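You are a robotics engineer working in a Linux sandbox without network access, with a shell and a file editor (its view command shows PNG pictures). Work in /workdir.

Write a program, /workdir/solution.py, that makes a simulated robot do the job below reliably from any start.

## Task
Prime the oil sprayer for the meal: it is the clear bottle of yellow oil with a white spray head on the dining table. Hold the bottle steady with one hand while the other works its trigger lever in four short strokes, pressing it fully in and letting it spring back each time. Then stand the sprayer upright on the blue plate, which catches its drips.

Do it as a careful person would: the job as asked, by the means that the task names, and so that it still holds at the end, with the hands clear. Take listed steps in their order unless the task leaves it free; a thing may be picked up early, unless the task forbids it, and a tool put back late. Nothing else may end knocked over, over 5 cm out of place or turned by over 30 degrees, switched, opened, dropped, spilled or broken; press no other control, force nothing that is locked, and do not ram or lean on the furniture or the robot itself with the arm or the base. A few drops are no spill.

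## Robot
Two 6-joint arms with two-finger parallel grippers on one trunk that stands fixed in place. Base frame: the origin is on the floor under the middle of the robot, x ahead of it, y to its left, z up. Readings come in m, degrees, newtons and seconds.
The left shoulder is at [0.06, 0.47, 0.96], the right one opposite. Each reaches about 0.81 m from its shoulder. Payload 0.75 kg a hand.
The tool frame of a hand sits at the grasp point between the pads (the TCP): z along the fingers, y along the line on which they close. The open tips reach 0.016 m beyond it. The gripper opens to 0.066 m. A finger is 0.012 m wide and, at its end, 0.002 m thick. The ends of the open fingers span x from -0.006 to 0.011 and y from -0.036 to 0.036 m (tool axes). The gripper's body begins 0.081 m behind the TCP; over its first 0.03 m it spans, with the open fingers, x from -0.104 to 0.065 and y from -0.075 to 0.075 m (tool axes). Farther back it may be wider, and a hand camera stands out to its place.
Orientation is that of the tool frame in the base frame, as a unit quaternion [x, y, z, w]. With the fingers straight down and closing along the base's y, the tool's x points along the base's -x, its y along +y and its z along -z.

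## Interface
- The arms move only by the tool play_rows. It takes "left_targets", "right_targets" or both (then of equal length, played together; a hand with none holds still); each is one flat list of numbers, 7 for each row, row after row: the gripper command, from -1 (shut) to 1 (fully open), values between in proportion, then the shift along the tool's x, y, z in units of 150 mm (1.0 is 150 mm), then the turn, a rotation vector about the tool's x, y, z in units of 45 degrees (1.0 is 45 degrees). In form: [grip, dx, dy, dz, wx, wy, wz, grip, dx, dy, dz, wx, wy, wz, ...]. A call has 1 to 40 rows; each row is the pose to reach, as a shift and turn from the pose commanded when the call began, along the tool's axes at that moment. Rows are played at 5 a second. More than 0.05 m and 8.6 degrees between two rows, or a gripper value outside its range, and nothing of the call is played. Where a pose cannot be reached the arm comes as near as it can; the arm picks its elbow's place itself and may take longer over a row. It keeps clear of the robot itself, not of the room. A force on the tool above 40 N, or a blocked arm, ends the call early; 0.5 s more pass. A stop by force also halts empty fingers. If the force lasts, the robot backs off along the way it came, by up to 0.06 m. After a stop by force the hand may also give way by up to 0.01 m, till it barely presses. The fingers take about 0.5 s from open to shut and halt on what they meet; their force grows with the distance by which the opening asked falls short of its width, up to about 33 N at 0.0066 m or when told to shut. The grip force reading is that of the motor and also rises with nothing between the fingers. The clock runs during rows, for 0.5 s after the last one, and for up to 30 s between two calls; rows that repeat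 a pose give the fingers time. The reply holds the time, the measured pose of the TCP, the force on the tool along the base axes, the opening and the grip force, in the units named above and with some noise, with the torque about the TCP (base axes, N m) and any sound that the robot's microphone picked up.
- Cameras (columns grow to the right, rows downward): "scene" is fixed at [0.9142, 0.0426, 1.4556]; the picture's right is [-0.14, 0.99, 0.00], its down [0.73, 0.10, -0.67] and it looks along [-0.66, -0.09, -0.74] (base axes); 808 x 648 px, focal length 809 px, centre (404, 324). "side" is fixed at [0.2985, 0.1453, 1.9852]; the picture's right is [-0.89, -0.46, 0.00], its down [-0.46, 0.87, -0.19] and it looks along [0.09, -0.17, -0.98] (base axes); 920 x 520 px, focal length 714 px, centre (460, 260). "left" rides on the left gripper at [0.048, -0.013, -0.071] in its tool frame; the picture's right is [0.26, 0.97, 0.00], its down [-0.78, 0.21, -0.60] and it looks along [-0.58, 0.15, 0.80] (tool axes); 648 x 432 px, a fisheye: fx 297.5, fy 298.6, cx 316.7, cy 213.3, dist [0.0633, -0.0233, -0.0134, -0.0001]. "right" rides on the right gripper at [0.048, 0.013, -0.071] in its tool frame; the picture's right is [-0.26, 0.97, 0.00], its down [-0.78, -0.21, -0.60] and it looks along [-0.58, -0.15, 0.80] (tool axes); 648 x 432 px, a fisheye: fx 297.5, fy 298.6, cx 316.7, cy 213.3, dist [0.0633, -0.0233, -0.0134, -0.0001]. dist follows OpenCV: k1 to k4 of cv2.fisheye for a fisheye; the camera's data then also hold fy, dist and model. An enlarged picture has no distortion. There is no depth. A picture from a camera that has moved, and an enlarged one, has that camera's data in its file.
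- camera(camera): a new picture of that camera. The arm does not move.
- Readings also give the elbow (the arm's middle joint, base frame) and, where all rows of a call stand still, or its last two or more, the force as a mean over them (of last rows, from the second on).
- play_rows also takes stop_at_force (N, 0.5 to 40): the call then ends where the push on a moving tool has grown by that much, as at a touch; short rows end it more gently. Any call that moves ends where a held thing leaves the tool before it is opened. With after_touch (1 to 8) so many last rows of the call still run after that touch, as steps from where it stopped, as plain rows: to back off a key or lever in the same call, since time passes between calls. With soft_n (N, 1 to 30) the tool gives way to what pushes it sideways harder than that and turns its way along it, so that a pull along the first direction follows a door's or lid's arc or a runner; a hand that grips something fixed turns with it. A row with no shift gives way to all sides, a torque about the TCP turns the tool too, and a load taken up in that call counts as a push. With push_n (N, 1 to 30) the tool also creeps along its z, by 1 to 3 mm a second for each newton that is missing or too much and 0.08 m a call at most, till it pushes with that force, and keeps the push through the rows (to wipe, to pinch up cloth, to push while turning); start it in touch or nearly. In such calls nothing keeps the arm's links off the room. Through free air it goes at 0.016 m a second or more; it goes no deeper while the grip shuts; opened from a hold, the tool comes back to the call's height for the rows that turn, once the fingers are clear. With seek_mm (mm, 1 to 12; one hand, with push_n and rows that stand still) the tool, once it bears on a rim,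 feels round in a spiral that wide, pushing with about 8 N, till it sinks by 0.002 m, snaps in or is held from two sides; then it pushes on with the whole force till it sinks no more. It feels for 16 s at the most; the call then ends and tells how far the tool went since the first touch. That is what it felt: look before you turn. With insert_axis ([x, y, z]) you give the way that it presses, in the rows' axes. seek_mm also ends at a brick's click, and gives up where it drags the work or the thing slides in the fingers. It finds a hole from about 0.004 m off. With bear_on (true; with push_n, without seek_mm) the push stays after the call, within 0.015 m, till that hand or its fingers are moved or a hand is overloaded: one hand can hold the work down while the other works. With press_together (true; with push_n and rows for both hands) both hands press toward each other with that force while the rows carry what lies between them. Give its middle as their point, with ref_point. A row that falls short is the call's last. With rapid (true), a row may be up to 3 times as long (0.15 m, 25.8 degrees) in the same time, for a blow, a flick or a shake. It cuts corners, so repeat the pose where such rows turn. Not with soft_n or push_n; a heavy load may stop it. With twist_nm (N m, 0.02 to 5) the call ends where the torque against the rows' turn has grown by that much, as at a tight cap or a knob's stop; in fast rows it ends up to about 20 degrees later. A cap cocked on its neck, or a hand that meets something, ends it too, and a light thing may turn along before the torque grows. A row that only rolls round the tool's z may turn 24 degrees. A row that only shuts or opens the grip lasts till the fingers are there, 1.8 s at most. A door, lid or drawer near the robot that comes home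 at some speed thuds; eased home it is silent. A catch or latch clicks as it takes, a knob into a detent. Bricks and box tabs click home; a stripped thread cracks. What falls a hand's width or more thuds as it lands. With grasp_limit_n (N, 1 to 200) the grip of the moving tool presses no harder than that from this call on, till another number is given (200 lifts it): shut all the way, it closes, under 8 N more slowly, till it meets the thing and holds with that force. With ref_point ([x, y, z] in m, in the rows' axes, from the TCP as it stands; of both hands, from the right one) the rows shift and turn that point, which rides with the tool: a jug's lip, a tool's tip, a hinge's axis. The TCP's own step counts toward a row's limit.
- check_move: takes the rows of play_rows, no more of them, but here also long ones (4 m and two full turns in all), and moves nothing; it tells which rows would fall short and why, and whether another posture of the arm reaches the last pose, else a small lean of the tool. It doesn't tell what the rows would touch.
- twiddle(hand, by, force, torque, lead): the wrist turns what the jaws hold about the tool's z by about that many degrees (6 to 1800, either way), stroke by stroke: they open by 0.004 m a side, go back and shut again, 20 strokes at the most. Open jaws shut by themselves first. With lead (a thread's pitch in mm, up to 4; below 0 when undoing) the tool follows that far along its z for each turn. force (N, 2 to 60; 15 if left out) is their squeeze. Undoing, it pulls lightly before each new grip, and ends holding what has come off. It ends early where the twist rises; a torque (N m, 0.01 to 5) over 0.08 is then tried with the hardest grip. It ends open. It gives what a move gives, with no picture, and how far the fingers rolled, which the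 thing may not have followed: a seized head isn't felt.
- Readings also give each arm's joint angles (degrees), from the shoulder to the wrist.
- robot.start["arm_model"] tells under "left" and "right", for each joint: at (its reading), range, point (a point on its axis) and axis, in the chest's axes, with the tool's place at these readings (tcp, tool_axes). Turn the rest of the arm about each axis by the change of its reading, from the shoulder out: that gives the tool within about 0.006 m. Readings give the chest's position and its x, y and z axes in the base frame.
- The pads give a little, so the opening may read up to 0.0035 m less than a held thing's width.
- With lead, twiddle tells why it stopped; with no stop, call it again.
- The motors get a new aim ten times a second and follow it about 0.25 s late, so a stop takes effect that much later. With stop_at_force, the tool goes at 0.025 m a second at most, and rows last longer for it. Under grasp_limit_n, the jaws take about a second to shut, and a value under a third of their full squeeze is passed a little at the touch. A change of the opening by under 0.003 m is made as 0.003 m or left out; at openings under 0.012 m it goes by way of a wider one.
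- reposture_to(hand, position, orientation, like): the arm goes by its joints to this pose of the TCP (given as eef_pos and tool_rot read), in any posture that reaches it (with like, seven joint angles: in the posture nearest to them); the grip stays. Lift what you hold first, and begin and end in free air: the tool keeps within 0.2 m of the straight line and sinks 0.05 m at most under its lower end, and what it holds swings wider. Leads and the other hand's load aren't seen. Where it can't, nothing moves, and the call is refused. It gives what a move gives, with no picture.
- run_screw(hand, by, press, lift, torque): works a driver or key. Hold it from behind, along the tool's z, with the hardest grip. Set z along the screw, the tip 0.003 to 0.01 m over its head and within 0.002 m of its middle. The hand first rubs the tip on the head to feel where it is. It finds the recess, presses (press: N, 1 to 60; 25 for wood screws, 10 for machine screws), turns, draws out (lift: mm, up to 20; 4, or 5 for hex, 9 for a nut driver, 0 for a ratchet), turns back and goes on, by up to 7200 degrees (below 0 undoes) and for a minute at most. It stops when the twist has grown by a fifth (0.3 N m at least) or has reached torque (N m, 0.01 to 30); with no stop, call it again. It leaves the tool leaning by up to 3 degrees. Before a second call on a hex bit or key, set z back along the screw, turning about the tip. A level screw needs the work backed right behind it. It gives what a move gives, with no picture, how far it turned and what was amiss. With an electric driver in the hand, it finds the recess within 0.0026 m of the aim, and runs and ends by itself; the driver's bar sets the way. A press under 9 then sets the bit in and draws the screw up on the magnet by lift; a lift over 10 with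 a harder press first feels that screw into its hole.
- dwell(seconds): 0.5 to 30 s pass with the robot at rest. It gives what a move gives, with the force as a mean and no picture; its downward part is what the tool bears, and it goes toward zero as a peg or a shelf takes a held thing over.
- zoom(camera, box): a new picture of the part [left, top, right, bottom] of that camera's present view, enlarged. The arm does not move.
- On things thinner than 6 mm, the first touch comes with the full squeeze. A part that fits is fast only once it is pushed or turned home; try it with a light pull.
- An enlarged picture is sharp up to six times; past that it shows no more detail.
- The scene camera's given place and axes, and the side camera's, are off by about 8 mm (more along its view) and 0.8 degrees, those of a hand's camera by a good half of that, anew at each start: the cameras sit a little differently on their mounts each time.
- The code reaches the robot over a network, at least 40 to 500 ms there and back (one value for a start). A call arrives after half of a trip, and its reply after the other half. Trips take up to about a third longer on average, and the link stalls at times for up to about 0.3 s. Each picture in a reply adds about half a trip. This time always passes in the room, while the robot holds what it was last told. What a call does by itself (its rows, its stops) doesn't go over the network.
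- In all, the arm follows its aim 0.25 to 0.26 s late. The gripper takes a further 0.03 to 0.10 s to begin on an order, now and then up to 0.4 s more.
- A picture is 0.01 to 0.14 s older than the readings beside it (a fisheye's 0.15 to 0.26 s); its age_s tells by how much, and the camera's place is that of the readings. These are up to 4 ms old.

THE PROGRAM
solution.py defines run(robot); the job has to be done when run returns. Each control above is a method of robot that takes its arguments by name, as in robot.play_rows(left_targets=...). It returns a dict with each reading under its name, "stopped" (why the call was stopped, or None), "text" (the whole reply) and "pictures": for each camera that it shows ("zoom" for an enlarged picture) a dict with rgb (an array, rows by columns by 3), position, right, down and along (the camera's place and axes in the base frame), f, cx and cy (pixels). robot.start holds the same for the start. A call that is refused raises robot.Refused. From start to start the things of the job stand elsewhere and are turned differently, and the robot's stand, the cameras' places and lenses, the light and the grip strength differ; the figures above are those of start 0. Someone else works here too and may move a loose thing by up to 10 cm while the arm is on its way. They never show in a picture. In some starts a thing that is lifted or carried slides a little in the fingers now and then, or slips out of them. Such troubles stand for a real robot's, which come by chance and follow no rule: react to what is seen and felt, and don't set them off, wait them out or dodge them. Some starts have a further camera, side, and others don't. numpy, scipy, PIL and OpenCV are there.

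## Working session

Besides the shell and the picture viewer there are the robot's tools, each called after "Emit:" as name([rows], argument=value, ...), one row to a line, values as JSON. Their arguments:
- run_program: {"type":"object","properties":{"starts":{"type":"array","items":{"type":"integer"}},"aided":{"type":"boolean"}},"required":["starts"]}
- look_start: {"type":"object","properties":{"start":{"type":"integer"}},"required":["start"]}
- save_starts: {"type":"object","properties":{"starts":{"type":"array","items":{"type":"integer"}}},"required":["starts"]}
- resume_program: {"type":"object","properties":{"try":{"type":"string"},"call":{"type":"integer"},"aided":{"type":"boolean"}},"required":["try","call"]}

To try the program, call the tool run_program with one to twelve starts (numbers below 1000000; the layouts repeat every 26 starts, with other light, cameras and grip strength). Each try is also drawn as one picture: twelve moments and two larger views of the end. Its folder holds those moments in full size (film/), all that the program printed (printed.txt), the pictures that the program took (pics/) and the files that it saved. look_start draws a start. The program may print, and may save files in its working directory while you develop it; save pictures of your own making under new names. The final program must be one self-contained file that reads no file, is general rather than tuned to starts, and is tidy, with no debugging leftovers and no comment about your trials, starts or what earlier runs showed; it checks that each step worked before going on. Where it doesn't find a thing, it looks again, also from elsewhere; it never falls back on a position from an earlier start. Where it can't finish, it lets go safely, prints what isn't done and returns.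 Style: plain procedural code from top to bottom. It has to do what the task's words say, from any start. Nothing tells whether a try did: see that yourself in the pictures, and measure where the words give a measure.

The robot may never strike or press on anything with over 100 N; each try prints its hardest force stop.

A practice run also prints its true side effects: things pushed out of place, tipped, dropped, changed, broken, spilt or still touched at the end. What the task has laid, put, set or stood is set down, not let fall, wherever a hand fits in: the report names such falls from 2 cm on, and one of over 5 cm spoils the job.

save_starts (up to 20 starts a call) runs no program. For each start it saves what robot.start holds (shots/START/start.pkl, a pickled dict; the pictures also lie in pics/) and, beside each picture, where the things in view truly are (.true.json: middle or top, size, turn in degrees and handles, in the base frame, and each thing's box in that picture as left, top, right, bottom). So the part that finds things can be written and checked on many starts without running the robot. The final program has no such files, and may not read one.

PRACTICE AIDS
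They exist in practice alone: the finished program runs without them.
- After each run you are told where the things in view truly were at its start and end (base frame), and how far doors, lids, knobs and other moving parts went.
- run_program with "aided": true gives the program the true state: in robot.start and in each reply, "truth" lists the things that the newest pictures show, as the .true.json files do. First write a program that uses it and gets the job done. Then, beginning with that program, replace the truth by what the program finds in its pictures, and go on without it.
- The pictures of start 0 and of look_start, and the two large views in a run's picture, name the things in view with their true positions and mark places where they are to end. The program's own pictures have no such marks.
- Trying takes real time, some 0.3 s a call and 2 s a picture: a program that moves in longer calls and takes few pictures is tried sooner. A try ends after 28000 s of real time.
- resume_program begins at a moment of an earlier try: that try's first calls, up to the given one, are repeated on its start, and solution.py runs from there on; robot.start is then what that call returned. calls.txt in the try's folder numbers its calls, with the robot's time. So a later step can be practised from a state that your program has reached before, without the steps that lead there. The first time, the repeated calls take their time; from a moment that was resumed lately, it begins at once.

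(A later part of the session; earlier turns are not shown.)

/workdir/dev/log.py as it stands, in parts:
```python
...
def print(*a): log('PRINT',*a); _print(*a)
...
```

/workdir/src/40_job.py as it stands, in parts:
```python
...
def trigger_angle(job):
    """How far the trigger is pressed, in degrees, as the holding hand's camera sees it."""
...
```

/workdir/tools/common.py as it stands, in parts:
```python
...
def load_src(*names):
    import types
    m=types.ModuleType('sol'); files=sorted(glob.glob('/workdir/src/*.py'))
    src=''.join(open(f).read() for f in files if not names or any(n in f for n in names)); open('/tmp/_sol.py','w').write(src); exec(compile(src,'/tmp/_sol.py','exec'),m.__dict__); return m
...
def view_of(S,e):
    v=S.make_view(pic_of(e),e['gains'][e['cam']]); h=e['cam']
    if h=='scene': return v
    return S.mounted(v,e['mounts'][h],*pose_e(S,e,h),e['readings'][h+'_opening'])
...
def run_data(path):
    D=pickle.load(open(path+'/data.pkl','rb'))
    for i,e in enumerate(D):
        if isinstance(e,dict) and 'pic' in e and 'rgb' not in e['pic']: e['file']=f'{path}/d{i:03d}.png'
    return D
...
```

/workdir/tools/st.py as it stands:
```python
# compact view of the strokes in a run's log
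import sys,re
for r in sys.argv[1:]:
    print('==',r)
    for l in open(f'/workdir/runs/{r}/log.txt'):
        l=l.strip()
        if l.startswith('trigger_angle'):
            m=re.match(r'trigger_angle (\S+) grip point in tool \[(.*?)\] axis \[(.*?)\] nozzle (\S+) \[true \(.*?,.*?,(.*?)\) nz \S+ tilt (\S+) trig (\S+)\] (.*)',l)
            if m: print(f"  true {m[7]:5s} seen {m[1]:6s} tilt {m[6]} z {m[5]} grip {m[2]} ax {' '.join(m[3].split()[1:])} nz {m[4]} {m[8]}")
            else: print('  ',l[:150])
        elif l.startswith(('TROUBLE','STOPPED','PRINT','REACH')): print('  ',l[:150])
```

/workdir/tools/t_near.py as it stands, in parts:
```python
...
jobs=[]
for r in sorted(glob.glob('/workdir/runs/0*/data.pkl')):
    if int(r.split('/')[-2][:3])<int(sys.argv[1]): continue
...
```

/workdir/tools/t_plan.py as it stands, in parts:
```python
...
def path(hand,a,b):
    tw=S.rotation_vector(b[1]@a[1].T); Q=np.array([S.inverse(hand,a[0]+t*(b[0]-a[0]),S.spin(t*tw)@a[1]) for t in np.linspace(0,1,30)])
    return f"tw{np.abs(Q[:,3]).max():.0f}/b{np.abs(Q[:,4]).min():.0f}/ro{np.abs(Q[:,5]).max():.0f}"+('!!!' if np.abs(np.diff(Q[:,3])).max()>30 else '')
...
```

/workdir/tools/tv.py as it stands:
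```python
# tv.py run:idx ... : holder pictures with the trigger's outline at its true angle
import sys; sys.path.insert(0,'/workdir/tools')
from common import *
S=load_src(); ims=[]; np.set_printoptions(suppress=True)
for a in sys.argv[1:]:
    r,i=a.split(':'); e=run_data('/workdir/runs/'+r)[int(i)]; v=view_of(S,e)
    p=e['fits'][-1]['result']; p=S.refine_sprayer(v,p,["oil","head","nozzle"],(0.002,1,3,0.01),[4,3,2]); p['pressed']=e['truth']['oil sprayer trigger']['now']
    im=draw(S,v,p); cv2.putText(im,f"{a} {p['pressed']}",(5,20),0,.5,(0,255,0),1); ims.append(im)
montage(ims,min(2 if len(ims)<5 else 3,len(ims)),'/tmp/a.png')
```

```bash
cd /workdir; sed -n 1,75p runs/028_start23/log.txt | cut -c1-215; grep plan_grasp runs/028_start23/log.txt | cut -c1-200
```

```text
>survey #0
  travel r [ 0.298 -0.283  1.187] F[8 5 6] o0.066 err [-2.7 -1.7  5.3] q[39.9, -18.8, 0.0, 86.9, -2.8, 93.0, 10.2] t2.2
  travel l [0.298 0.283 1.187] F[ 8 -9 11] o0.066 err [-3.5  1.6  6. ] q[40.2, -18.9, 0.0, 86.8, -3.0, 93.0, 10.5] t3.9
  search_sprayer [0] foot [ 0.3219 -0.1709  0.7709] lean [1.7 0.8] nz -0.0 q [0.92, 0.82, 1.81]
  search_sprayer [1] foot [ 0.3333 -0.2039  0.7546] lean [-2.6 -0.1] nz -0.0 q [0.6, 0.81, 1.26]
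  search_sprayer [2] foot [ 0.3286 -0.1857  0.7532] lean [-0.9  1.1] nz -0.0 q [0.82, 0.6, 1.6]
  search_plate [0.516 0.02  0.75 ] 0.97 true [0.526, 0.006, 0.761]
<survey foot [ 0.305 -0.187  0.75 ] nz 72 plate [0.516 0.02  0.75 ] obst 60 [true (0.317,-0.200,0.750) nz 71 tilt 0 trig -0.0]
plan_grasp namespace(hand='left', grasp=(-65), foot=array([ 0.39822079, -0.09555543,  0.75      ]), direction=(-85), final=False, cost=(4.340229746927307))
>grasp #5 left -65
  travel l [ 0.253 -0.086  1.148] F[ 2 -2  8] o0.066 err [-0.4  0.2  1.5] q[73.3, 8.8, 0.0, 99.3, 23.8, -17.7, -18.3] t11.9
  travel l [ 0.246 -0.062  0.884] F[ 2 -4  6] o0.066 err [ 0.5 -1.1  2.1] q[73.3, 26.3, 0.0, 110.6, 23.7, -18.1, -18.1] t13.0
  fit [3] foot [ 0.3115 -0.1917  0.713 ] lean [-1.8  5. ] nz 71.9 q [0.62, 0.42, 1.3]
  REACH left hand out of reach, approached as far as the arm can: row 10 (row 10: the arm would meet the robot's body; short by 0.005 m and 1.0 degrees)
  drive l [ 0.269 -0.1    0.83 ] F[-5 13  9] o0.066 err [-5.6  9.6 12.5] [ 3.8  1.4 -0.2] t16.2 [true (0.317,-0.200,0.750) nz 71 tilt 0 trig -0.0]
  REACH left hand out of reach, approached as far as the arm can: row 2 (row 2: the arm would meet the robot's body; short by 0.006 m and 1.0 degrees)
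  drive l [ 0.269 -0.1    0.83 ] F[-5 11 10] o0.066 err [-5.4  9.3 12.6] [ 3.8  1.4 -0.2] t17.2 [true (0.317,-0.200,0.750) nz 71 tilt 0 trig -0.0]
  REACH left hand out of reach, approached as far as the arm can: row 1 (row 1: the arm would meet the robot's body; short by 0.01 m and 0.0 degrees)
  drive l [ 0.269 -0.1    0.83 ] F[-5 10  9] o0.066 err [-5.3  9.2 12.6] [ 3.8  1.5 -0.3] t18.0 [true (0.317,-0.200,0.750) nz 71 tilt 0 trig -0.0]
  REACH left hand out of reach, approached as far as the arm can: row 2 (row 2: the arm would meet the robot's body; short by 0.005 m and 1.0 degrees)
  drive l [ 0.27  -0.101  0.83 ] F[-4 10  9] o0.066 err [-4.9  9.  12.8] [ 3.8  1.5 -0.3] t19.0 [true (0.317,-0.200,0.750) nz 71 tilt 0 trig -0.0]
  REACH left hand out of reach, approached as far as the arm can: row 2 (row 2: the arm would meet the robot's body; short by 0.006 m and 1.0 degrees)
  drive l [ 0.27  -0.101  0.83 ] F[-4 10  8] o0.066 err [-4.7  8.9 12.9] [ 3.8  1.5 -0.3] t19.9 [true (0.317,-0.200,0.750) nz 71 tilt 0 trig -0.0]
  REACH left hand out of reach, approached as far as the arm can: row 2 (row 2: the arm would meet the robot's body; short by 0.006 m and 1.0 degrees)
  drive l [ 0.27  -0.101  0.83 ] F[-3  8  7] o0.066 err [-4.6  8.7 13. ] [ 3.7  1.3 -0.3] t20.9 [true (0.317,-0.200,0.750) nz 71 tilt 0 trig -0.0]
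PRINT Starting again: the left hand does not get to its goal
>withdraw #14 left
  REACH left hand out of reach, approached as far as the arm can: row 5 (row 5: the arm would meet the robot's body; short by 0.015 m and 0.0 degrees)
  drive l [ 0.258 -0.066  0.832] F[  7 -16 -11] o0.0658 err [ 25.8 -47.2   2.2] [-0.5  0.3  0.7] t22.5 [true (0.317,-0.200,0.750) nz 71 tilt 0 trig -0.0]
  travel l [ 0.232 -0.018  1.103] F[  6 -15  -6] o0.066 err [-0.3 -0.6  2.3] q[73.9, 8.2, 0.0, 123.3, 10.0, -57.5, -3.1] t23.9
>survey #16
  travel l [0.299 0.283 1.187] F[ 1  0 -9] o0.066 err [-2.6  1.4  5.4] q[40.1, -18.8, 0.0, 86.9, -3.0, 92.8, 9.8] t27.6
  search_sprayer [4] foot [ 0.3201 -0.1727  0.7685] lean [1.5 0.6] nz -0.0 q [0.92, 0.78, 1.8]
  search_sprayer [5] foot [ 0.3321 -0.204   0.7547] lean [-2.3 -0.1] nz -0.0 q [0.66, 0.81, 1.3]
  search_sprayer [6] foot [ 0.3247 -0.1771  0.7578] lean [-0.7  2.8] nz 0.0 q [0.91, 0.6, 1.6]
  search_plate [0.516 0.02  0.75 ] 0.97 true [0.526, 0.006, 0.761]
<survey foot [ 0.305 -0.187  0.75 ] nz 72 plate [0.516 0.02  0.75 ] obst 50 [true (0.317,-0.200,0.750) nz 71 tilt 0 trig -0.0]
plan_grasp namespace(hand='left', grasp=(-65), foot=array([ 0.39822079, -0.09555543,  0.75      ]), direction=(-85), final=False, cost=(4.340106139447235))
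>grasp #20 left -65
  travel l [ 0.253 -0.086  1.148] F[ 2 -1  7] o0.066 err [-0.6  0.   0.8] q[73.2, 8.8, 0.0, 99.4, 23.0, -17.9, -17.7] t35.4
  travel l [ 0.246 -0.062  0.884] F[ 2 -4  6] o0.066 err [ 0.4 -1.3  2. ] q[73.2, 26.3, 0.0, 110.6, 23.1, -18.2, -18.0] t36.5
  fit [7] foot [ 0.3118 -0.1931  0.7251] lean [-0.6  2.2] nz 72.0 q [0.59, 0.47, 1.25]
  drive l [ 0.278 -0.116  0.833] F[ 1 -1 -1] o0.066 err [ 0.7  0.6 -1. ] [0.5 0.1 0.3] t40.8 [true (0.317,-0.200,0.750) nz 71 tilt 0 trig -0.0]
  fit [8] foot [ 0.3159 -0.2028  0.7451] lean [ 0.2 -0.4] nz 72.0 q [0.61, 0.58, 1.26]
  drive l [ 0.302 -0.173  0.856] F[ 0 -2 -1] o0.066 err [-0.8  0.8 -0.9] [-0.3 -0.1  0. ] t44.2 [true (0.317,-0.200,0.750) nz 71 tilt 0 trig -0.0]
  fit [9] foot [ 0.3136 -0.1995  0.7451] lean [ 0.7 -1. ] nz 72.0 q [0.6, 0.55, 1.22]
  drive l [ 0.313 -0.2    0.854] F[-2  4  0] o0.066 err [-2.1  0.9 -3.1] [ 0.3  0.3 -0.3] t47.2 [true (0.317,-0.200,0.750) nz 71 tilt 0 trig -0.0]
  fit [10] foot [ 0.3132 -0.1999  0.7451] lean [ 0.8 -0.8] nz 72.0 q [0.61, 0.51, 0.99]
  set_grip l [ 0.314 -0.2    0.854] F[-1  4  0] o0.0581 [true (0.316,-0.200,0.750) nz 71 tilt 0 trig -0.0]
  fit [11] foot [ 0.3124 -0.2002  0.7452] lean [ 0.8 -0.7] nz 72.0 q [0.64, 0.48, 0.97]
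  hold grip point in tool [-3.4 -0.5  0.5] axis [-55.2  -0.2 -15.4] nozzle -38.4 z0.750 [true (0.316,-0.200,0.750) nz 71 tilt 0 trig -0.0]
<grasp grip point in tool [-3.4 -0.5  0.5] axis [-55.2  -0.2 -15.4] nozzle -38.4 shift [ 0.008 -0.013 -0.005] [true (0.316,-0.200,0.750) nz 71 tilt 0 trig -0.0]
>carry #31 [ 0.398 -0.096  0.75 ] -85
  STOPPED play_rows stopped in row 5 (left hand): the force on the tool passed its limit at 40 N (the readings are from after the stop); the commanded pose is now the measured one | t: 51.5
left_eef_pos: [0.3121, -0.1969, 0.8552]
left_tool_rot: [0.437, 0.684, -0.316, 0.492]
left_force: [-0.9, 0.8, 1.2]
left_wrist_torque: [0.37, 0.26, -0.08]
left_opening: 0.0581
left_gripper_force: 33.0
left_joint angles: [70.7, 53.8, 0.0, 70.8, 18.0, -16.7, -15.5]
left_elbow: [0.1521, 0.2081, 1
  drive l [ 0.312 -0.197  0.855] F[-1  1  1] o0.0581 err [ -1.8   3.4 -36.7] [1.9 0.3 0. ] t51.5 [true (0.314,-0.196,0.751) nz 71 tilt 0 trig -0.0]
PRINT Starting again: a move of the left hand was stopped: stopped in row 5 (left hand): the force on the tool passed its limit at 40 N (the readings are from after the stop); the commanded pose is now the measured 
>straighten #32
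  fit [12] foot [ 0.3113 -0.196   0.7462] lean [ 0.4 -1.2] nz -102.6 q [0.68, 0.38, 1.06]
  hold grip point in tool [-3.2 -0.5  0.3] axis [-54.7  -0.2 -16.9] nozzle -38.6 z0.751 [true (0.314,-0.196,0.751) nz 71 tilt 0 trig -0.0]
>set_down #33
  drive l [ 0.314 -0.199  0.854] F[0 3 5] o0.0581 err [ 1.5 -2.   9.1] [-1.1 -0.4 -0. ] t54.2 [true (0.316,-0.199,0.750) nz 71 tilt 1 trig -0.0]
  drive l [ 0.314 -0.202  0.855] F[ 1 -5  8] o0.0581 err [ 2.  -4.6 19.7] [-1.9 -1.   0. ] t57.2 [true (0.317,-0.202,0.749) nz 71 tilt 3 trig -0.0]
  travel l [ 0.314 -0.202  0.855] F[-4 11  0] o0.0581 err [-0.  -0.1 -0. ] q[70.8, 55.3, 0.0, 69.4, 16.9, -19.0, -14.4] t58.0
  set_grip l [ 0.314 -0.202  0.855] F[ 0 -1  1] o0.066 [true (0.315,-0.198,0.750) nz 71 tilt 1 trig -0.0]
>withdraw #37 left
  drive l [ 0.277 -0.12   0.852] F[-1  4 -2] o0.066 err [ 0.7  0.2 -3. ] [ 0.4  0.  -0.1] t63.6 [true (0.315,-0.197,0.750) nz 71 tilt 0 trig -0.0]
  travel l [ 0.278 -0.128  1.105] F[-1  3 -9] o0.066 err [-0.1 -1.4 -1.5] q[72.0, 22.6, 0.0, 93.8, 11.9, -34.1, -8.0] t64.7
plan_grasp namespace(hand='left', grasp=(-65), foot=array([ 0.39822079, -0.09555543,  0.75      ]), direction=(-85), final=False, cost=(4.340229746927307))
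plan_grasp namespace(hand='left', grasp=(-65), foot=array([ 0.39822079, -0.09555543,  0.75      ]), direction=(-85), final=False, cost=(4.340106139447235))
plan_grasp namespace(hand='left', grasp=(-65), foot=array([ 0.39822079, -0.09555543,  0.75      ]), direction=(-85), final=False, cost=(4.330517448387216))
plan_grasp namespace(hand='left', grasp=(-65), foot=array([ 0.39822079, -0.09555543,  0.75      ]), direction=(-85), final=False, cost=(4.329832807757256))
plan_grasp namespace(hand='left', grasp=(-65), foot=array([ 0.39822079, -0.09555543,  0.75      ]), direction=(-85), final=False, cost=(4.329004289757082))
plan_grasp namespace(hand='left', grasp=(-65), foot=array([ 0.39822079, -0.09555543,  0.75      ]), direction=(-85), final=False, cost=(4.3270259059511))
plan_grasp namespace(hand='left', grasp=(-65), foot=array([ 0.39822079, -0.09555543,  0.75      ]), direction=(-85), final=False, cost=(4.327093056756756))
plan_grasp namespace(hand='left', grasp=(-65), foot=array([ 0.39822079, -0.09555543,  0.75      ]), direction=(-85), final=False, cost=(4.32722607062498))
plan_grasp namespace(hand='left', grasp=(-65), foot=array([ 0.39766239, -0.09698353,  0.75      ]), direction=(-85), final=False, cost=(4.3856821129344885))
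plan_grasp namespace(hand='left', grasp=(-65), foot=array([ 0.39822079, -0.09555543,  0.75      ]), direction=(-85), final=False, cost=(4.322292283023264))
plan_grasp namespace(hand='left', grasp=(-65), foot=array([ 0.39766239, -0.09698353,  0.75      ]), direction=(-85), final=False, cost=(4.383599091302818))
plan_grasp namespace(hand='left', grasp=(-65), foot=array([ 0.39822079, -0.09555543,  0.75      ]), direction=(-85), final=False, cost=(4.321705063954746))
plan_grasp namespace(hand='left', grasp=(-65), foot=array([ 0.39822079, -0.09555543,  0.75      ]), direction=(-85), final=False, cost=(4.321633525321152))
plan_grasp namespace(hand='left', grasp=(-65), foot=array([ 0.39766239, -0.09698353,  0.75      ]), direction=(-85), final=False, cost=(4.383551035279359))
plan_grasp namespace(hand='left', grasp=(-70), foot=array([ 0.39822079, -0.09555543,  0.75      ]), direction=(-90), final=False, cost=(4.325335858345189))
plan_grasp namespace(hand='left', grasp=(-70), foot=array([ 0.39766239, -0.09698353,  0.75      ]), direction=(-90), final=False, cost=(4.38833346587526))
plan_grasp namespace(hand='right', grasp=(-25), foot=array([ 0.37680639, -0.11656551,  0.75      ]), direction=(70.0), final=True, cost=(1.525225578289295))
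plan_grasp namespace(hand='left', grasp=(-80), foot=array([ 0.39822079, -0.09555543,  0.75      ]), direction=(-30), final=False, cost=(3.4360972022124083))
plan_grasp namespace(hand='left', grasp=(-80), foot=array([0.516, 0.02 , 0.75 ]), direction=(-87.5), final=True, cost=(0.6822008977417683))
```

```bash
cd /workdir; grep -h 'STOPPED' runs/*/log.txt | sed 's/^ *//; s/row [0-9]*/row N/; s/|.*//' | cut -c1-150 | sort | uniq -c; grep -l 'STOPPED repost' runs/*/log.txt; grep -h -A12 '>prime' runs/028_start1/log.txt | cut -c1-200 | head -5; python3 tools/st.py 028_start1 028_start12 028_start16 028_start19 028_start20 028_start23 | grep -v 'STOPPED\|REACH\|PRINT Starting again: a move\|does not get' | cut -c1-125
```

```text
     15 STOPPED play_rows stopped in row N (left hand): the force on the tool passed its limit at 40 N (the readings are from after the stop); the commanded p
      2 STOPPED play_rows stopped in row N (left hand): the held thing left the tool; the commanded pose is now the measured one 
      3 STOPPED play_rows stopped in row N (right hand): the force on the tool passed its limit at 40 N (the readings are from after the stop); the commanded 
     12 STOPPED play_rows stopped in row N (right hand): the held thing left the tool; the commanded pose is now the measured one 
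      1 STOPPED reposture_to stopped (right hand): the force on the tool passed its limit at 45 N (the readings are from after the stop); the commanded pose i
      1 STOPPED reposture_to stopped (right hand): the force on the tool passed its limit at 58 N (the readings are from after the stop); the commanded pose i
runs/025_start12/log.txt
runs/027_start1/log.txt
>prime #188
  >approach_trigger #188 right -89.348
    travel r [ 0.515 -0.082  1.156] F[-16  -6  -4] o0.0659 err [ 1.1 -0.2  1.4] q[25.4, 21.5, 0.0, 70.0, -107.9, -55.2, 72.4] t348.4
    travel r [ 0.48  -0.098  0.939] F[ 2 -1  5] o0.0659 err [0.3 0.2 0.2] q[25.4, 30.7, 0.0, 89.0, -108.0, -55.2, 72.4] t349.6
    fit [79] foot [0.548  0.036  0.7998] lean [ 1. -8.] nz -176.2 q [0.64, 0.72, 1.64]
== 028_start1
   PRINT Starting again: the bottle has slid in the fingers
  true -0.0  seen 15.0   tilt 1 z 0.788 grip  6.8 -0.2 -2.1 ax -0. -14.4 nz -88.8 [82] push 8.0 F [4.0, 6.0] o0.0561
   PRINT Starting again: the trigger has not sprung back
   PRINT Starting again: the sprayer is not where it was
  true -0.0  seen -2.25  tilt 1 z 0.794 grip  0.5 -0.1 -2.7 ax 0.4 -14.6 nz -97.3 [113] push 8.0 F [6.0, 1.0] o0.0563
  true 8.4   seen 10.25  tilt 2 z 0.795 grip  0.5 -0.1 -2.7 ax 0.6 -14. nz -96.7 [114] push 8.0 F [19.0, 18.0] o0.0565
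  true 8.8   seen 10.75  tilt 3 z 0.795 grip  0.4 -0.  -2.7 ax 0.7 -13.7 nz -96.2 [115] push 10.3 F [13.0, 18.0] o0.0565
  true 11.4  seen 12.5   tilt 3 z 0.795 grip  0.2 -0.  -2.7 ax 1.1 -13.1 nz -96.2 [116] push 13.2 F [24.0, 30.0] o0.0565
  true 13.3  seen 13.25  tilt 4 z 0.795 grip  0.   0.1 -2.8 ax 1.5 -12.6 nz -96.1 [117] push 16.2 F [29.0, 29.0] o0.0565
  true 17.0  seen 17.25  tilt 6 z 0.794 grip -0.4  0.1 -3.1 ax 2.9 -11.5 nz -95.9 [118] push 19.5 F [34.0, 27.0] o0.0569
  true 19.3  seen 19.75  tilt 6 z 0.794 grip -0.8  0.2 -3.2 ax 3.5 -11. nz -95.5 [119] push 21.5 F [25.0, 26.0] o0.0571
  true 20.0  seen 20.5   tilt 7 z 0.794 grip -1.   0.3 -3.2 ax 4.3 -10.6 nz -95.6 [120] push 23.5 F [34.0, 31.0] o0.0573
  true -0.0  seen 2.0    tilt 5 z 0.793 grip -1.   0.3 -3.4 ax 4.2 -12.7 nz -95.7 [121] push 23.5 F [16.0, 2.0] o0.0573
  true 20.0  seen 20.75  tilt 8 z 0.795 grip -1.7  0.4 -3.2 ax 5.7 -9.7 nz -95.8 [122] push 23.5 F [19.0, 21.0] o0.0582
  true -0.0  seen 1.25   tilt 6 z 0.793 grip -1.7  0.4 -3.5 ax 5.7 -11.9 nz -95.3 [123] push 23.5 F [7.0, 3.0] o0.058
  true 20.0  seen 20.25  tilt 10 z 0.796 grip -2.6  0.7 -3.3 ax 7.7 -9.9 nz -95.4 [124] push 23.5 F [23.0, 31.0] o0.0592
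  true -0.0  seen -1.75  tilt 9 z 0.795 grip -2.6  0.5 -2.7 ax 7.9 -10.8 nz -95.8 [125] push 23.5 F [17.0, 6.0] o0.0592
  true 20.0  seen 20.5   tilt 11 z 0.798 grip -3.1  0.9 -3.2 ax 8.4 -9.6 nz -95.6 [126] push 23.5 F [34.0, 37.0] o0.0594
  true -0.0  seen -1.75  tilt 9 z 0.794 grip -2.8  0.5 -2.7 ax 8.2 -10.3 nz -95.7 [127] push 23.5 F [14.0, 13.0] o0.0594
   PRINT The sprayer is primed and stands on the blue plate.
== 028_start12
  true -0.0  seen -4.0   tilt 2 z 0.798 grip 1.  0.3 3.6 ax 0.4 -16.2 nz 88.5 [53] push 8.0 F [4.0, 6.0] o0.0582
  true 9.9   seen 8.0    tilt 1 z 0.801 grip 0.9 0.3 3.7 ax 0.4 -15.5 nz 88.6 [54] push 8.0 F [9.0, 13.0] o0.0582
  true 11.0  seen 9.0    tilt 1 z 0.801 grip 0.9 0.3 3.8 ax 0.3 -14.9 nz 88.7 [55] push 10.9 F [25.0, 18.0] o0.0582
  true 15.2  seen 13.5   tilt 3 z 0.801 grip 0.9 0.2 4.  ax 0.2 -13.6 nz 88.3 [56] push 14.5 F [10.0, 31.0] o0.0582
  true 17.1  seen 16.25  tilt 4 z 0.800 grip 0.4 0.1 3.9 ax -0.8 -12.8 nz 89.5 [57] push 17.3 F [19.0, 18.0] o0.0582
  true 18.6  seen 18.25  tilt 4 z 0.800 grip -0.1 -0.1  3.8 ax -2. -12.2 nz 90.3 [58] push 19.3 F [28.0, 24.0] o0.0582
  true 20.0  seen 20.0   tilt 5 z 0.800 grip -0.5 -0.1  3.6 ax -3. -11.6 nz 91.2 [59] push 21.3 F [29.0, 32.0] o0.0585
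  true 20.0  seen 20.0   tilt 6 z 0.799 grip -0.9 -0.3  3.4 ax -3.9 -11.3 nz 91.7 [60] push 23.3 F [22.0, 28.0] o0.0588
  true -0.0  seen -0.25  tilt 6 z 0.798 grip -0.9 -0.2  3.3 ax -4. -11.4 nz 92.3 [61] push 23.3 F [7.0, 6.0] o0.0588
  true 20.0  seen 19.75  tilt 12 z 0.800 grip -1.7 -0.4  3.2 ax -6.2 -5.7 nz 91.3 [62] push 23.3 F [11.0, 32.0] o0.0594
  true -0.0  seen -0.25  tilt 10 z 0.798 grip -1.7 -0.3  3.1 ax -6.1 -7.7 nz 91.7 [63] push 23.3 F [6.0, 11.0] o0.0594
  true 20.0  seen 19.0   tilt 17 z 0.802 grip -1.8 -0.5  3.2 ax -7.2 -1. nz 89.2 [64] push 23.3 F [27.0, 28.0] o0.0596
  true -0.0  seen -0.75  tilt 15 z 0.799 grip -1.7 -0.3  3.  ax -7. -3.4 nz 89.1 [65] push 23.3 F [8.0, 15.0] o0.0596
   PRINT Starting again: the bottle has slid in the fingers
  true -0.0  seen -2.25  tilt 1 z 0.798 grip -0.2 -0.  -0.4 ax -0.5 -15.3 nz -85.8 [101] push 23.3 F [7.0, 4.0] o0.0574
  true 20.0  seen 19.0   tilt 4 z 0.797 grip -1.6  0.6 -0.8 ax 2.6 -11.9 nz -86.3 [102] push 23.3 F [29.0, 31.0] o0.058
  true 20.0  seen 19.0   tilt 5 z 0.797 grip -2.1  0.7 -0.9 ax 3.3 -11.9 nz -85.5 [103] push 24.0 F [33.0, 25.0] o0.058
  true -0.0  seen -2.75  tilt 4 z 0.796 grip -1.9  0.6 -1.  ax 3.2 -13.1 nz -86.8 [104] push 24.0 F [11.0, 15.0] o0.0577
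   PRINT The sprayer is primed and stands on the blue plate.
== 028_start16
   PRINT Starting again: the bottle is not seen between the fingers
  true -0.0  seen 0.25   tilt 1 z 0.786 grip  1.2  0.3 -3.3 ax 0.2 -15.8 nz 90.7 [83] push 8.0 F [3.0, 4.0] o0.0565
  true 15.9  seen 13.5   tilt 4 z 0.787 grip  0.6  0.1 -2.8 ax -1.4 -13.1 nz 91.4 [84] push 8.0 F [13.0, 11.0] o0.0565
  true 18.5  seen 18.25  tilt 4 z 0.787 grip  0.6  0.2 -2.8 ax -1.5 -12.4 nz 91.3 [85] push 10.0 F [6.0, 10.0] o0.0565
  true 20.0  seen 20.0   tilt 5 z 0.787 grip  0.4  0.1 -2.9 ax -2. -11.7 nz 91.3 [86] push 12.0 F [28.0, 13.0] o0.0565
  true 20.0  seen 20.0   tilt 6 z 0.787 grip  0.2  0.  -3.  ax -2.5 -11.3 nz 91.3 [87] push 14.0 F [6.0, 22.0] o0.0569
  true -0.0  seen -0.5   tilt 4 z 0.786 grip  0.3  0.  -3.4 ax -2.5 -12.5 nz 92.0 [88] push 14.0 F [2.0, 5.0] o0.0569
  true 20.0  seen 20.5   tilt 7 z 0.787 grip  0.3  0.  -3.3 ax -3.1 -9.1 nz 93.0 [89] push 14.0 F [5.0, 11.0] o0.0569
  true -0.0  seen 1.25   tilt 6 z 0.786 grip  0.3  0.  -3.4 ax -2.9 -10.6 nz 93.0 [90] push 14.0 F [11.0, 5.0] o0.0569
  true 20.0  seen 20.5   tilt 8 z 0.788 grip  0.2  0.  -3.3 ax -3.4 -8.3 nz 93.2 [91] push 14.0 F [14.0, 11.0] o0.0572
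  true -0.0  seen 1.0    tilt 6 z 0.787 grip  0.3  0.  -3.4 ax -3. -10. nz 93.1 [92] push 14.0 F [9.0, 13.0] o0.0569
  true 20.0  seen 20.5   tilt 9 z 0.789 grip  0.3  0.  -3.4 ax -3.3 -7.9 nz 92.9 [93] push 14.0 F [6.0, 18.0] o0.0572
  true -0.0  seen 1.0    tilt 7 z 0.787 grip -0.  -0.1 -3.6 ax -3.8 -9.7 nz 93.1 [94] push 14.0 F [5.0, 3.0] o0.0572
   PRINT The sprayer is primed and stands on the blue plate.
== 028_start19
  true -0.0  seen 2.25   tilt 2 z 0.795 grip  0.4  0.3 -3.5 ax 0.3 -14.1 nz 94.3 [42] push 8.0 F [2.0, 6.0] o0.0563
  true 12.3  seen 13.0   tilt 2 z 0.796 grip  0.5  0.2 -3.6 ax 0.3 -13.8 nz 94.5 [43] push 8.0 F [17.0, 8.0] o0.0563
  true 13.9  seen 14.5   tilt 2 z 0.797 grip  0.5  0.2 -3.5 ax 0.2 -13.6 nz 94.8 [44] push 10.0 F [15.0, 13.0] o0.0563
  true 18.7  seen 19.25  tilt 2 z 0.796 grip  0.5  0.3 -3.3 ax 0.2 -13.2 nz 94.9 [45] push 12.0 F [19.0, 12.0] o0.0563
  true 20.0  seen 20.75  tilt 2 z 0.797 grip  0.6  0.2 -3.5 ax 0.2 -13. nz 95.1 [46] push 14.0 F [12.0, 16.0] o0.0563
  true -0.0  seen 2.5    tilt 2 z 0.797 grip  0.6  0.2 -3.6 ax 0.1 -13.4 nz 94.7 [47] push 14.0 F [3.0, 5.0] o0.056
  true 20.0  seen 20.5   tilt 2 z 0.797 grip  0.5  0.3 -3.4 ax 0. -12.8 nz 94.9 [48] push 14.0 F [13.0, 16.0] o0.0563
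  true -0.0  seen 2.25   tilt 2 z 0.795 grip  0.5  0.2 -3.5 ax -0. -13. nz 94.6 [49] push 14.0 F [13.0, 5.0] o0.056
  true 20.0  seen 20.75  tilt 2 z 0.797 grip  0.6  0.3 -3.6 ax -0.1 -12.4 nz 94.9 [50] push 14.0 F [20.0, 14.0] o0.0563
  true -0.0  seen 3.0    tilt 2 z 0.796 grip  0.4  0.2 -3.3 ax -0.1 -12.5 nz 94.6 [51] push 14.0 F [11.0, 6.0] o0.056
  true 20.0  seen 20.75  tilt 3 z 0.796 grip  0.7  0.4 -3.6 ax -0.3 -11.7 nz 94.9 [52] push 14.0 F [23.0, 16.0] o0.056
  true -0.0  seen 2.75   tilt 3 z 0.796 grip  0.4  0.2 -3.2 ax -0.2 -11.9 nz 94.5 [53] push 14.0 F [14.0, 5.0] o0.056
   PRINT The sprayer is primed and stands on the blue plate.
== 028_start20
   PRINT Starting again: the bottle has slid in the fingers
   PRINT Starting again: the bottle has slid in the fingers
  true -0.0  seen 1.25   tilt 1 z 0.786 grip  0.6 -0.1 -0.5 ax 0.2 -14.5 nz -93.2 [55] push 8.0 F [6.0, 12.0] o0.0573
  true 13.6  seen 15.0   tilt 3 z 0.787 grip  0.3  0.  -1.  ax 0.5 -14.1 nz -93.7 [56] push 8.0 F [2.0, 8.0] o0.0573
  true 15.5  seen 17.25  tilt 3 z 0.787 grip  0.2  0.  -1.  ax 0.5 -13.8 nz -93.8 [57] push 10.0 F [31.0, 10.0] o0.0573
  true 17.2  seen 19.0   tilt 3 z 0.785 grip  0.1  0.1 -1.1 ax 0.6 -13.6 nz -94.1 [58] push 12.0 F [30.0, 11.0] o0.0573
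  true 18.3  seen 19.75  tilt 4 z 0.785 grip -0.   0.2 -1.2 ax 1.2 -13.2 nz -94.4 [59] push 14.0 F [29.0, 14.0] o0.0573
  true -0.0  seen 4.25   tilt 4 z 0.782 grip -0.2  0.2 -1.1 ax 1.3 -13.2 nz -93.7 [60] push 14.0 F [7.0, 6.0] o0.0573
  true 20.0  seen 21.0   tilt 4 z 0.782 grip  0.1  0.2 -1.  ax 1.4 -12.5 nz -94.6 [61] push 14.0 F [26.0, 15.0] o0.0573
  true -0.0  seen 2.25   tilt 4 z 0.781 grip  0.1  0.2 -0.5 ax 1.5 -11.9 nz -94.1 [62] push 14.0 F [17.0, 4.0] o0.0573
  true 19.1  seen 19.75  tilt 4 z 0.782 grip  0.1  0.2 -0.5 ax 1.4 -12. nz -94.2 [63] push 14.0 F [9.0, 18.0] o0.0573
  true -0.0  seen 2.25   tilt 4 z 0.781 grip  0.1  0.2 -0.5 ax 1.5 -11.9 nz -93.7 [64] push 14.0 F [10.0, 4.0] o0.0573
  true 18.9  seen 19.5   tilt 5 z 0.784 grip  0.1  0.3 -0.8 ax 1.8 -11.8 nz -93.7 [65] push 14.0 F [5.0, 16.0] o0.0576
  true -0.0  seen 1.5    tilt 5 z 0.782 grip  0.   0.2 -0.5 ax 1.7 -11.7 nz -92.4 [66] push 14.0 F [19.0, 2.0] o0.0573
   PRINT The sprayer is primed and stands on the blue plate.
== 028_start23
  true -0.0  seen 0.0    tilt 2 z 0.795 grip -0.1  0.2  0.6 ax -0.1 -14.7 nz 79.3 [141] push 8.0 F [2.0, 4.0] o0.0584
  true 7.4   seen 5.75   tilt 1 z 0.796 grip -0.   0.2  0.5 ax -0.2 -14.2 nz 78.7 [142] push 8.0 F [6.0, 13.0] o0.0584
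  true 9.3   seen 9.0    tilt 1 z 0.797 grip -0.1  0.2  0.8 ax -0.3 -12.8 nz 79.1 [143] push 11.4 F [21.0, 14.0] o0.0584
  true 12.5  seen 12.25  tilt 2 z 0.797 grip -0.5  0.   1.1 ax -1. -11.2 nz 79.0 [144] push 15.2 F [18.0, 19.0] o0.0584
  true 16.8  seen 16.25  tilt 5 z 0.796 grip -1.3 -0.3  1.5 ax -2.7 -8.9 nz 78.3 [145] push 18.7 F [20.0, 23.0] o0.0586
  true 20.0  seen 17.75  tilt 7 z 0.796 grip -1.6 -0.3  1.7 ax -3.3 -7.4 nz 77.7 [146] push 20.8 F [25.0, 22.0] o0.0586
  true 20.0  seen 17.5   tilt 7 z 0.796 grip -1.9 -0.5  1.5 ax -4.2 -7. nz 77.1 [147] push 22.8 F [25.0, 25.0] o0.0587
  true 20.0  seen 20.5   tilt 8 z 0.795 grip -2.  -0.5  1.4 ax -4.8 -6.6 nz 77.1 [148] push 24.0 F [25.0, 26.0] o0.0592
  true -0.0  seen 0.0    tilt 5 z 0.793 grip -2.1 -0.4  0.8 ax -5.3 -10.9 nz 78.5 [149] push 24.0 F [9.0, 7.0] o0.059
  true 20.0  seen 16.0   tilt 12 z 0.796 grip -3.2 -0.8  2.  ax -6. -3.6 nz 76.2 [150] push 24.0 F [27.0, 30.0] o0.0598
   PRINT Starting again: the trigger does not go fully in
  true -0.0  seen 1.5    tilt 0 z 0.787 grip -2.7 -0.3 -0.9 ax 0.2 -15.2 nz -91.4 [186] push 8.0 F [4.0, 3.0] o0.0572
  true 8.8   seen 9.5    tilt 1 z 0.787 grip -2.7 -0.2 -0.8 ax 0.2 -14.7 nz -91.8 [187] push 8.0 F [11.0, 16.0] o0.0572
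  true 10.8  seen 11.5   tilt 1 z 0.787 grip -2.8 -0.2 -0.7 ax 0.2 -14.5 nz -92.0 [188] push 10.5 F [6.0, 18.0] o0.0572
  true 13.0  seen 13.75  tilt 1 z 0.788 grip -2.7 -0.2 -0.7 ax 0.2 -14.3 nz -92.0 [189] push 13.2 F [8.0, 22.0] o0.0572
  true 15.9  seen 17.0   tilt 1 z 0.789 grip -2.7 -0.2 -0.6 ax 0.3 -14. nz -92.0 [190] push 15.7 F [9.0, 24.0] o0.0572
  true 17.7  seen 18.5   tilt 2 z 0.789 grip -3.1  0.1 -0.8 ax 1.2 -13.7 nz -92.5 [191] push 17.7 F [29.0, 15.0] o0.0574
  true 20.0  seen 20.5   tilt 2 z 0.789 grip -3.4  0.2 -0.7 ax 1.4 -13.6 nz -92.6 [192] push 19.7 F [17.0, 16.0] o0.0574
  true -0.0  seen -1.25  tilt 2 z 0.787 grip -3.2  0.   0.1 ax 1.4 -13.4 nz -92.9 [193] push 19.7 F [15.0, 7.0] o0.0574
  true 20.0  seen 20.5   tilt 3 z 0.789 grip -3.1 -0.  -1.1 ax 2. -13. nz -93.0 [194] push 19.7 F [31.0, 28.0] o0.0574
  true -0.0  seen 2.0    tilt 2 z 0.787 grip -3.4  0.1 -0.8 ax 1.9 -13.3 nz -92.7 [195] push 19.7 F [9.0, 8.0] o0.0574
  true 20.0  seen 20.5   tilt 4 z 0.787 grip -3.5  0.3 -0.5 ax 2.1 -11.4 nz -93.0 [196] push 19.7 F [18.0, 20.0] o0.0574
  true -0.0  seen 3.75   tilt 4 z 0.786 grip -3.8  0.3 -0.4 ax 1.9 -12.2 nz -92.3 [197] push 19.7 F [11.0, 9.0] o0.0574
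   PRINT The sprayer is primed and stands on the blue plate.
```

```bash
cd /workdir; cat > tools/t_trig.py <<'EOF'
# benchmark of the trigger reading on logged holder pictures
import sys; sys.path.insert(0,'/workdir/tools')
from common import *
from multiprocessing import Pool
from types import SimpleNamespace
S=load_src(); np.set_printoptions(suppress=True,linewidth=220,precision=1)
def groups(first):
    G=[]
    for r in sorted(glob.glob('/workdir/runs/0*/data.pkl')):
        n=r.split('/')[-2]
        if int(n[:3])<first: continue
        D=run_data(r[:-9]); g=[]
        for i,e in enumerate(D+[{'tag':'','cam':1,'holder':2}]):
            if not isinstance(e,dict): break
            if e['tag'] in('prime','prime/stroke') and e['cam']==e['holder'] and 'oil sprayer trigger' in e['truth']: g.append((i,e))
            elif g: G.append((n,g)); g=[]
    return G
def run_group(a):
    n,g=a; job=SimpleNamespace(held=g[0][1]['held'],holder=g[0][1]['holder'],mounts=g[0][1]['mounts'],gains=g[0][1]['gains']); out=[]
    for i,e in g:
        job.readings=e['readings']; v=view_of(S,e); S.look=lambda job,c:v
        try: a=S.trigger_angle(job)
        except S.Trouble: a=np.nan
        out.append((i,e['truth']['oil sprayer trigger']['now'],a,dict(job.held)))
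    return n,out
if __name__=='__main__':
    with Pool(2) as p: R=p.map(run_group,groups(int(sys.argv[1]) if len(sys.argv)>1 else 20))
    pickle.dump(R,open('/tmp/trig.pkl','wb'))
    for n,o in R: print(f'{n}:{o[0][0]}',' '.join(f'{t:.0f}({a-t:+.1f})' for i,t,a,h in o).replace('-0(','0('))
    A=np.array([(t,a) for n,o in R for i,t,a,h in o])
    for name,m in(('rest',A[:,0]<1),('mid',(A[:,0]>1)&(A[:,0]<16)),('full',A[:,0]>=16)):
        d=A[m,1]-A[m,0]; print(name,m.sum(),'mean %.2f sd %.2f'%(np.nanmean(d),np.nanstd(d)),np.round(np.nanpercentile(d,[0,5,50,95,100]),2))
EOF
export OMP_NUM_THREADS=1 OPENBLAS_NUM_THREADS=1; time python3 tools/t_trig.py 20; python3 tools/tv.py 028_start1:82 028_start23:146 028_start23:150 028_start12:53 028_start20:59 028_start12:102
```

```text
021_start0:12 0(+0.5) 9(+0.3) 10(-0.2) 12(-0.5) 16(-0.2) 18(+0.4) 20(+0.2) 0(-0.5) 20(+0.2) 0(-0.8) 4(-0.8)
021_start10:11 0(-1.5) 9(-1.8) 10(-3.5) 14(-1.8) 17(-1.9) 20(-2.0) 0(-3.5) 18(-1.6) 0(-2.2) 0(-1.5)
021_start25:11 0(+1.0)
021_start4:11 0(-1.8) 9(+0.2) 12(+0.0) 14(-0.5) 17(-0.1) 20(+0.5) 0(+0.0) 20(+0.5) 0(+0.0) 20(+0.0) 0(+0.2) 20(+0.2) 0(+0.0)
021_start6:11 0(+3.2) 13(+0.8) 16(+0.8) 18(+0.6) 20(+0.8) 0(+2.8) 20(+0.8) 0(+2.0) 20(+0.8) 0(+3.2) 20(+0.5) 0(+1.2)
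021_start8:11 0(-2.5) 9(-0.7) 11(-0.2) 14(-0.7) 16(-0.2) 20(-0.2) 0(-3.2) 20(+0.0) 0(-1.2) 20(+0.2) 0(+0.8) 20(+0.2) 0(+1.5)
024_start25:12 0(-0.5) 14(+0.2) 17(-0.1) 20(+0.2) 0(+0.0) 0(+1.2) 0(+2.0) 0(+1.5)
027_start13:23 0(+8.0)
027_start13:44 0(+1.0) 11(+1.2) 12(+1.4) 15(-0.6) 17(-0.8) 20(-0.5) 20(-0.5) 0(-4.0) 20(-0.5) 0(+6.8)
027_start13:74 0(+0.2) 20(+0.0) 20(+0.0) 0(-4.0) 20(-0.8) 20(-0.5) 0(-3.8)
027_start2:37 0(+1.0) 19(-0.9) 20(+0.2) 0(+2.0) 20(-1.6) 20(+0.2) 0(+1.8) 20(+0.2) 0(+1.8) 20(+0.2) 0(+1.5)
027_start24:18 0(+0.8) 0(+0.8) 0(+1.5)
027_start24:39 0(+0.8) 7(+1.7) 8(+1.3) 12(+1.2) 15(+0.2) 18(+0.1) 20(+0.5) 0(+2.5) 20(+0.8) 0(+2.5) 20(+0.8) 0(+3.2) 20(+0.5) 0(+3.0)
027_start3:17 0(+2.2) 20(+0.8) 0(+3.5) 20(+0.8) 0(+4.0) 20(+0.5) 0(+3.8) 20(+0.5) 0(+3.8)
028_start1:82 0(+15.0)
028_start1:113 0(-2.2) 8(+1.8) 9(+1.9) 11(+1.1) 13(-0.1) 17(+0.2) 19(+0.4) 20(+0.5) 0(+2.0) 20(+0.8) 0(+1.2) 20(+0.2) 0(-1.8) 20(+0.5) 0(-1.8)
028_start12:53 0(-4.0) 10(-1.9) 11(-2.0) 15(-1.7) 17(-0.9) 19(-0.4) 20(+0.0) 20(+0.0) 0(-0.2) 20(-0.2) 0(-0.2) 20(-1.0) 0(-0.8)
028_start12:101 0(-2.2) 20(-1.0) 20(-1.0) 0(-2.8)
028_start16:83 0(+0.2) 16(-2.4) 18(-0.2) 20(+0.0) 20(+0.0) 0(-0.5) 20(+0.5) 0(+1.2) 20(+0.5) 0(+1.0) 20(+0.5) 0(+1.0)
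028_start19:42 0(+2.2) 12(+0.7) 14(+0.6) 19(+0.6) 20(+0.8) 0(+2.5) 20(+0.5) 0(+2.2) 20(+0.8) 0(+3.0) 20(+0.8) 0(+2.8)
028_start20:55 0(+1.2) 14(+1.4) 16(+1.8) 17(+1.8) 18(+1.4) 0(+4.2) 20(+1.0) 0(+2.2) 19(+0.6) 0(+2.2) 19(+0.6) 0(+1.5)
028_start23:141 0(+0.0) 7(-1.7) 9(-0.3) 12(-0.2) 17(-0.6) 20(-2.2) 20(-2.5) 20(+0.5) 0(+0.0) 20(-4.0)
028_start23:186 0(+1.5) 9(+0.7) 11(+0.7) 13(+0.8) 16(+1.1) 18(+0.8) 20(+0.5) 0(-1.2) 20(+0.5) 0(+2.0) 20(+0.5) 0(+3.8)
rest 86 mean 0.95 sd 2.73 [-4.  -3.4  1.   3.9 15. ]
mid 42 mean -0.01 sd 1.27 [-3.5 -2.   0.1  1.7  1.9]
full 86 mean 0.03 sd 0.89 [-4.  -1.8  0.2  0.8  1.8]
real	1m15.015s
user	2m19.505s
sys	0m3.056s
```

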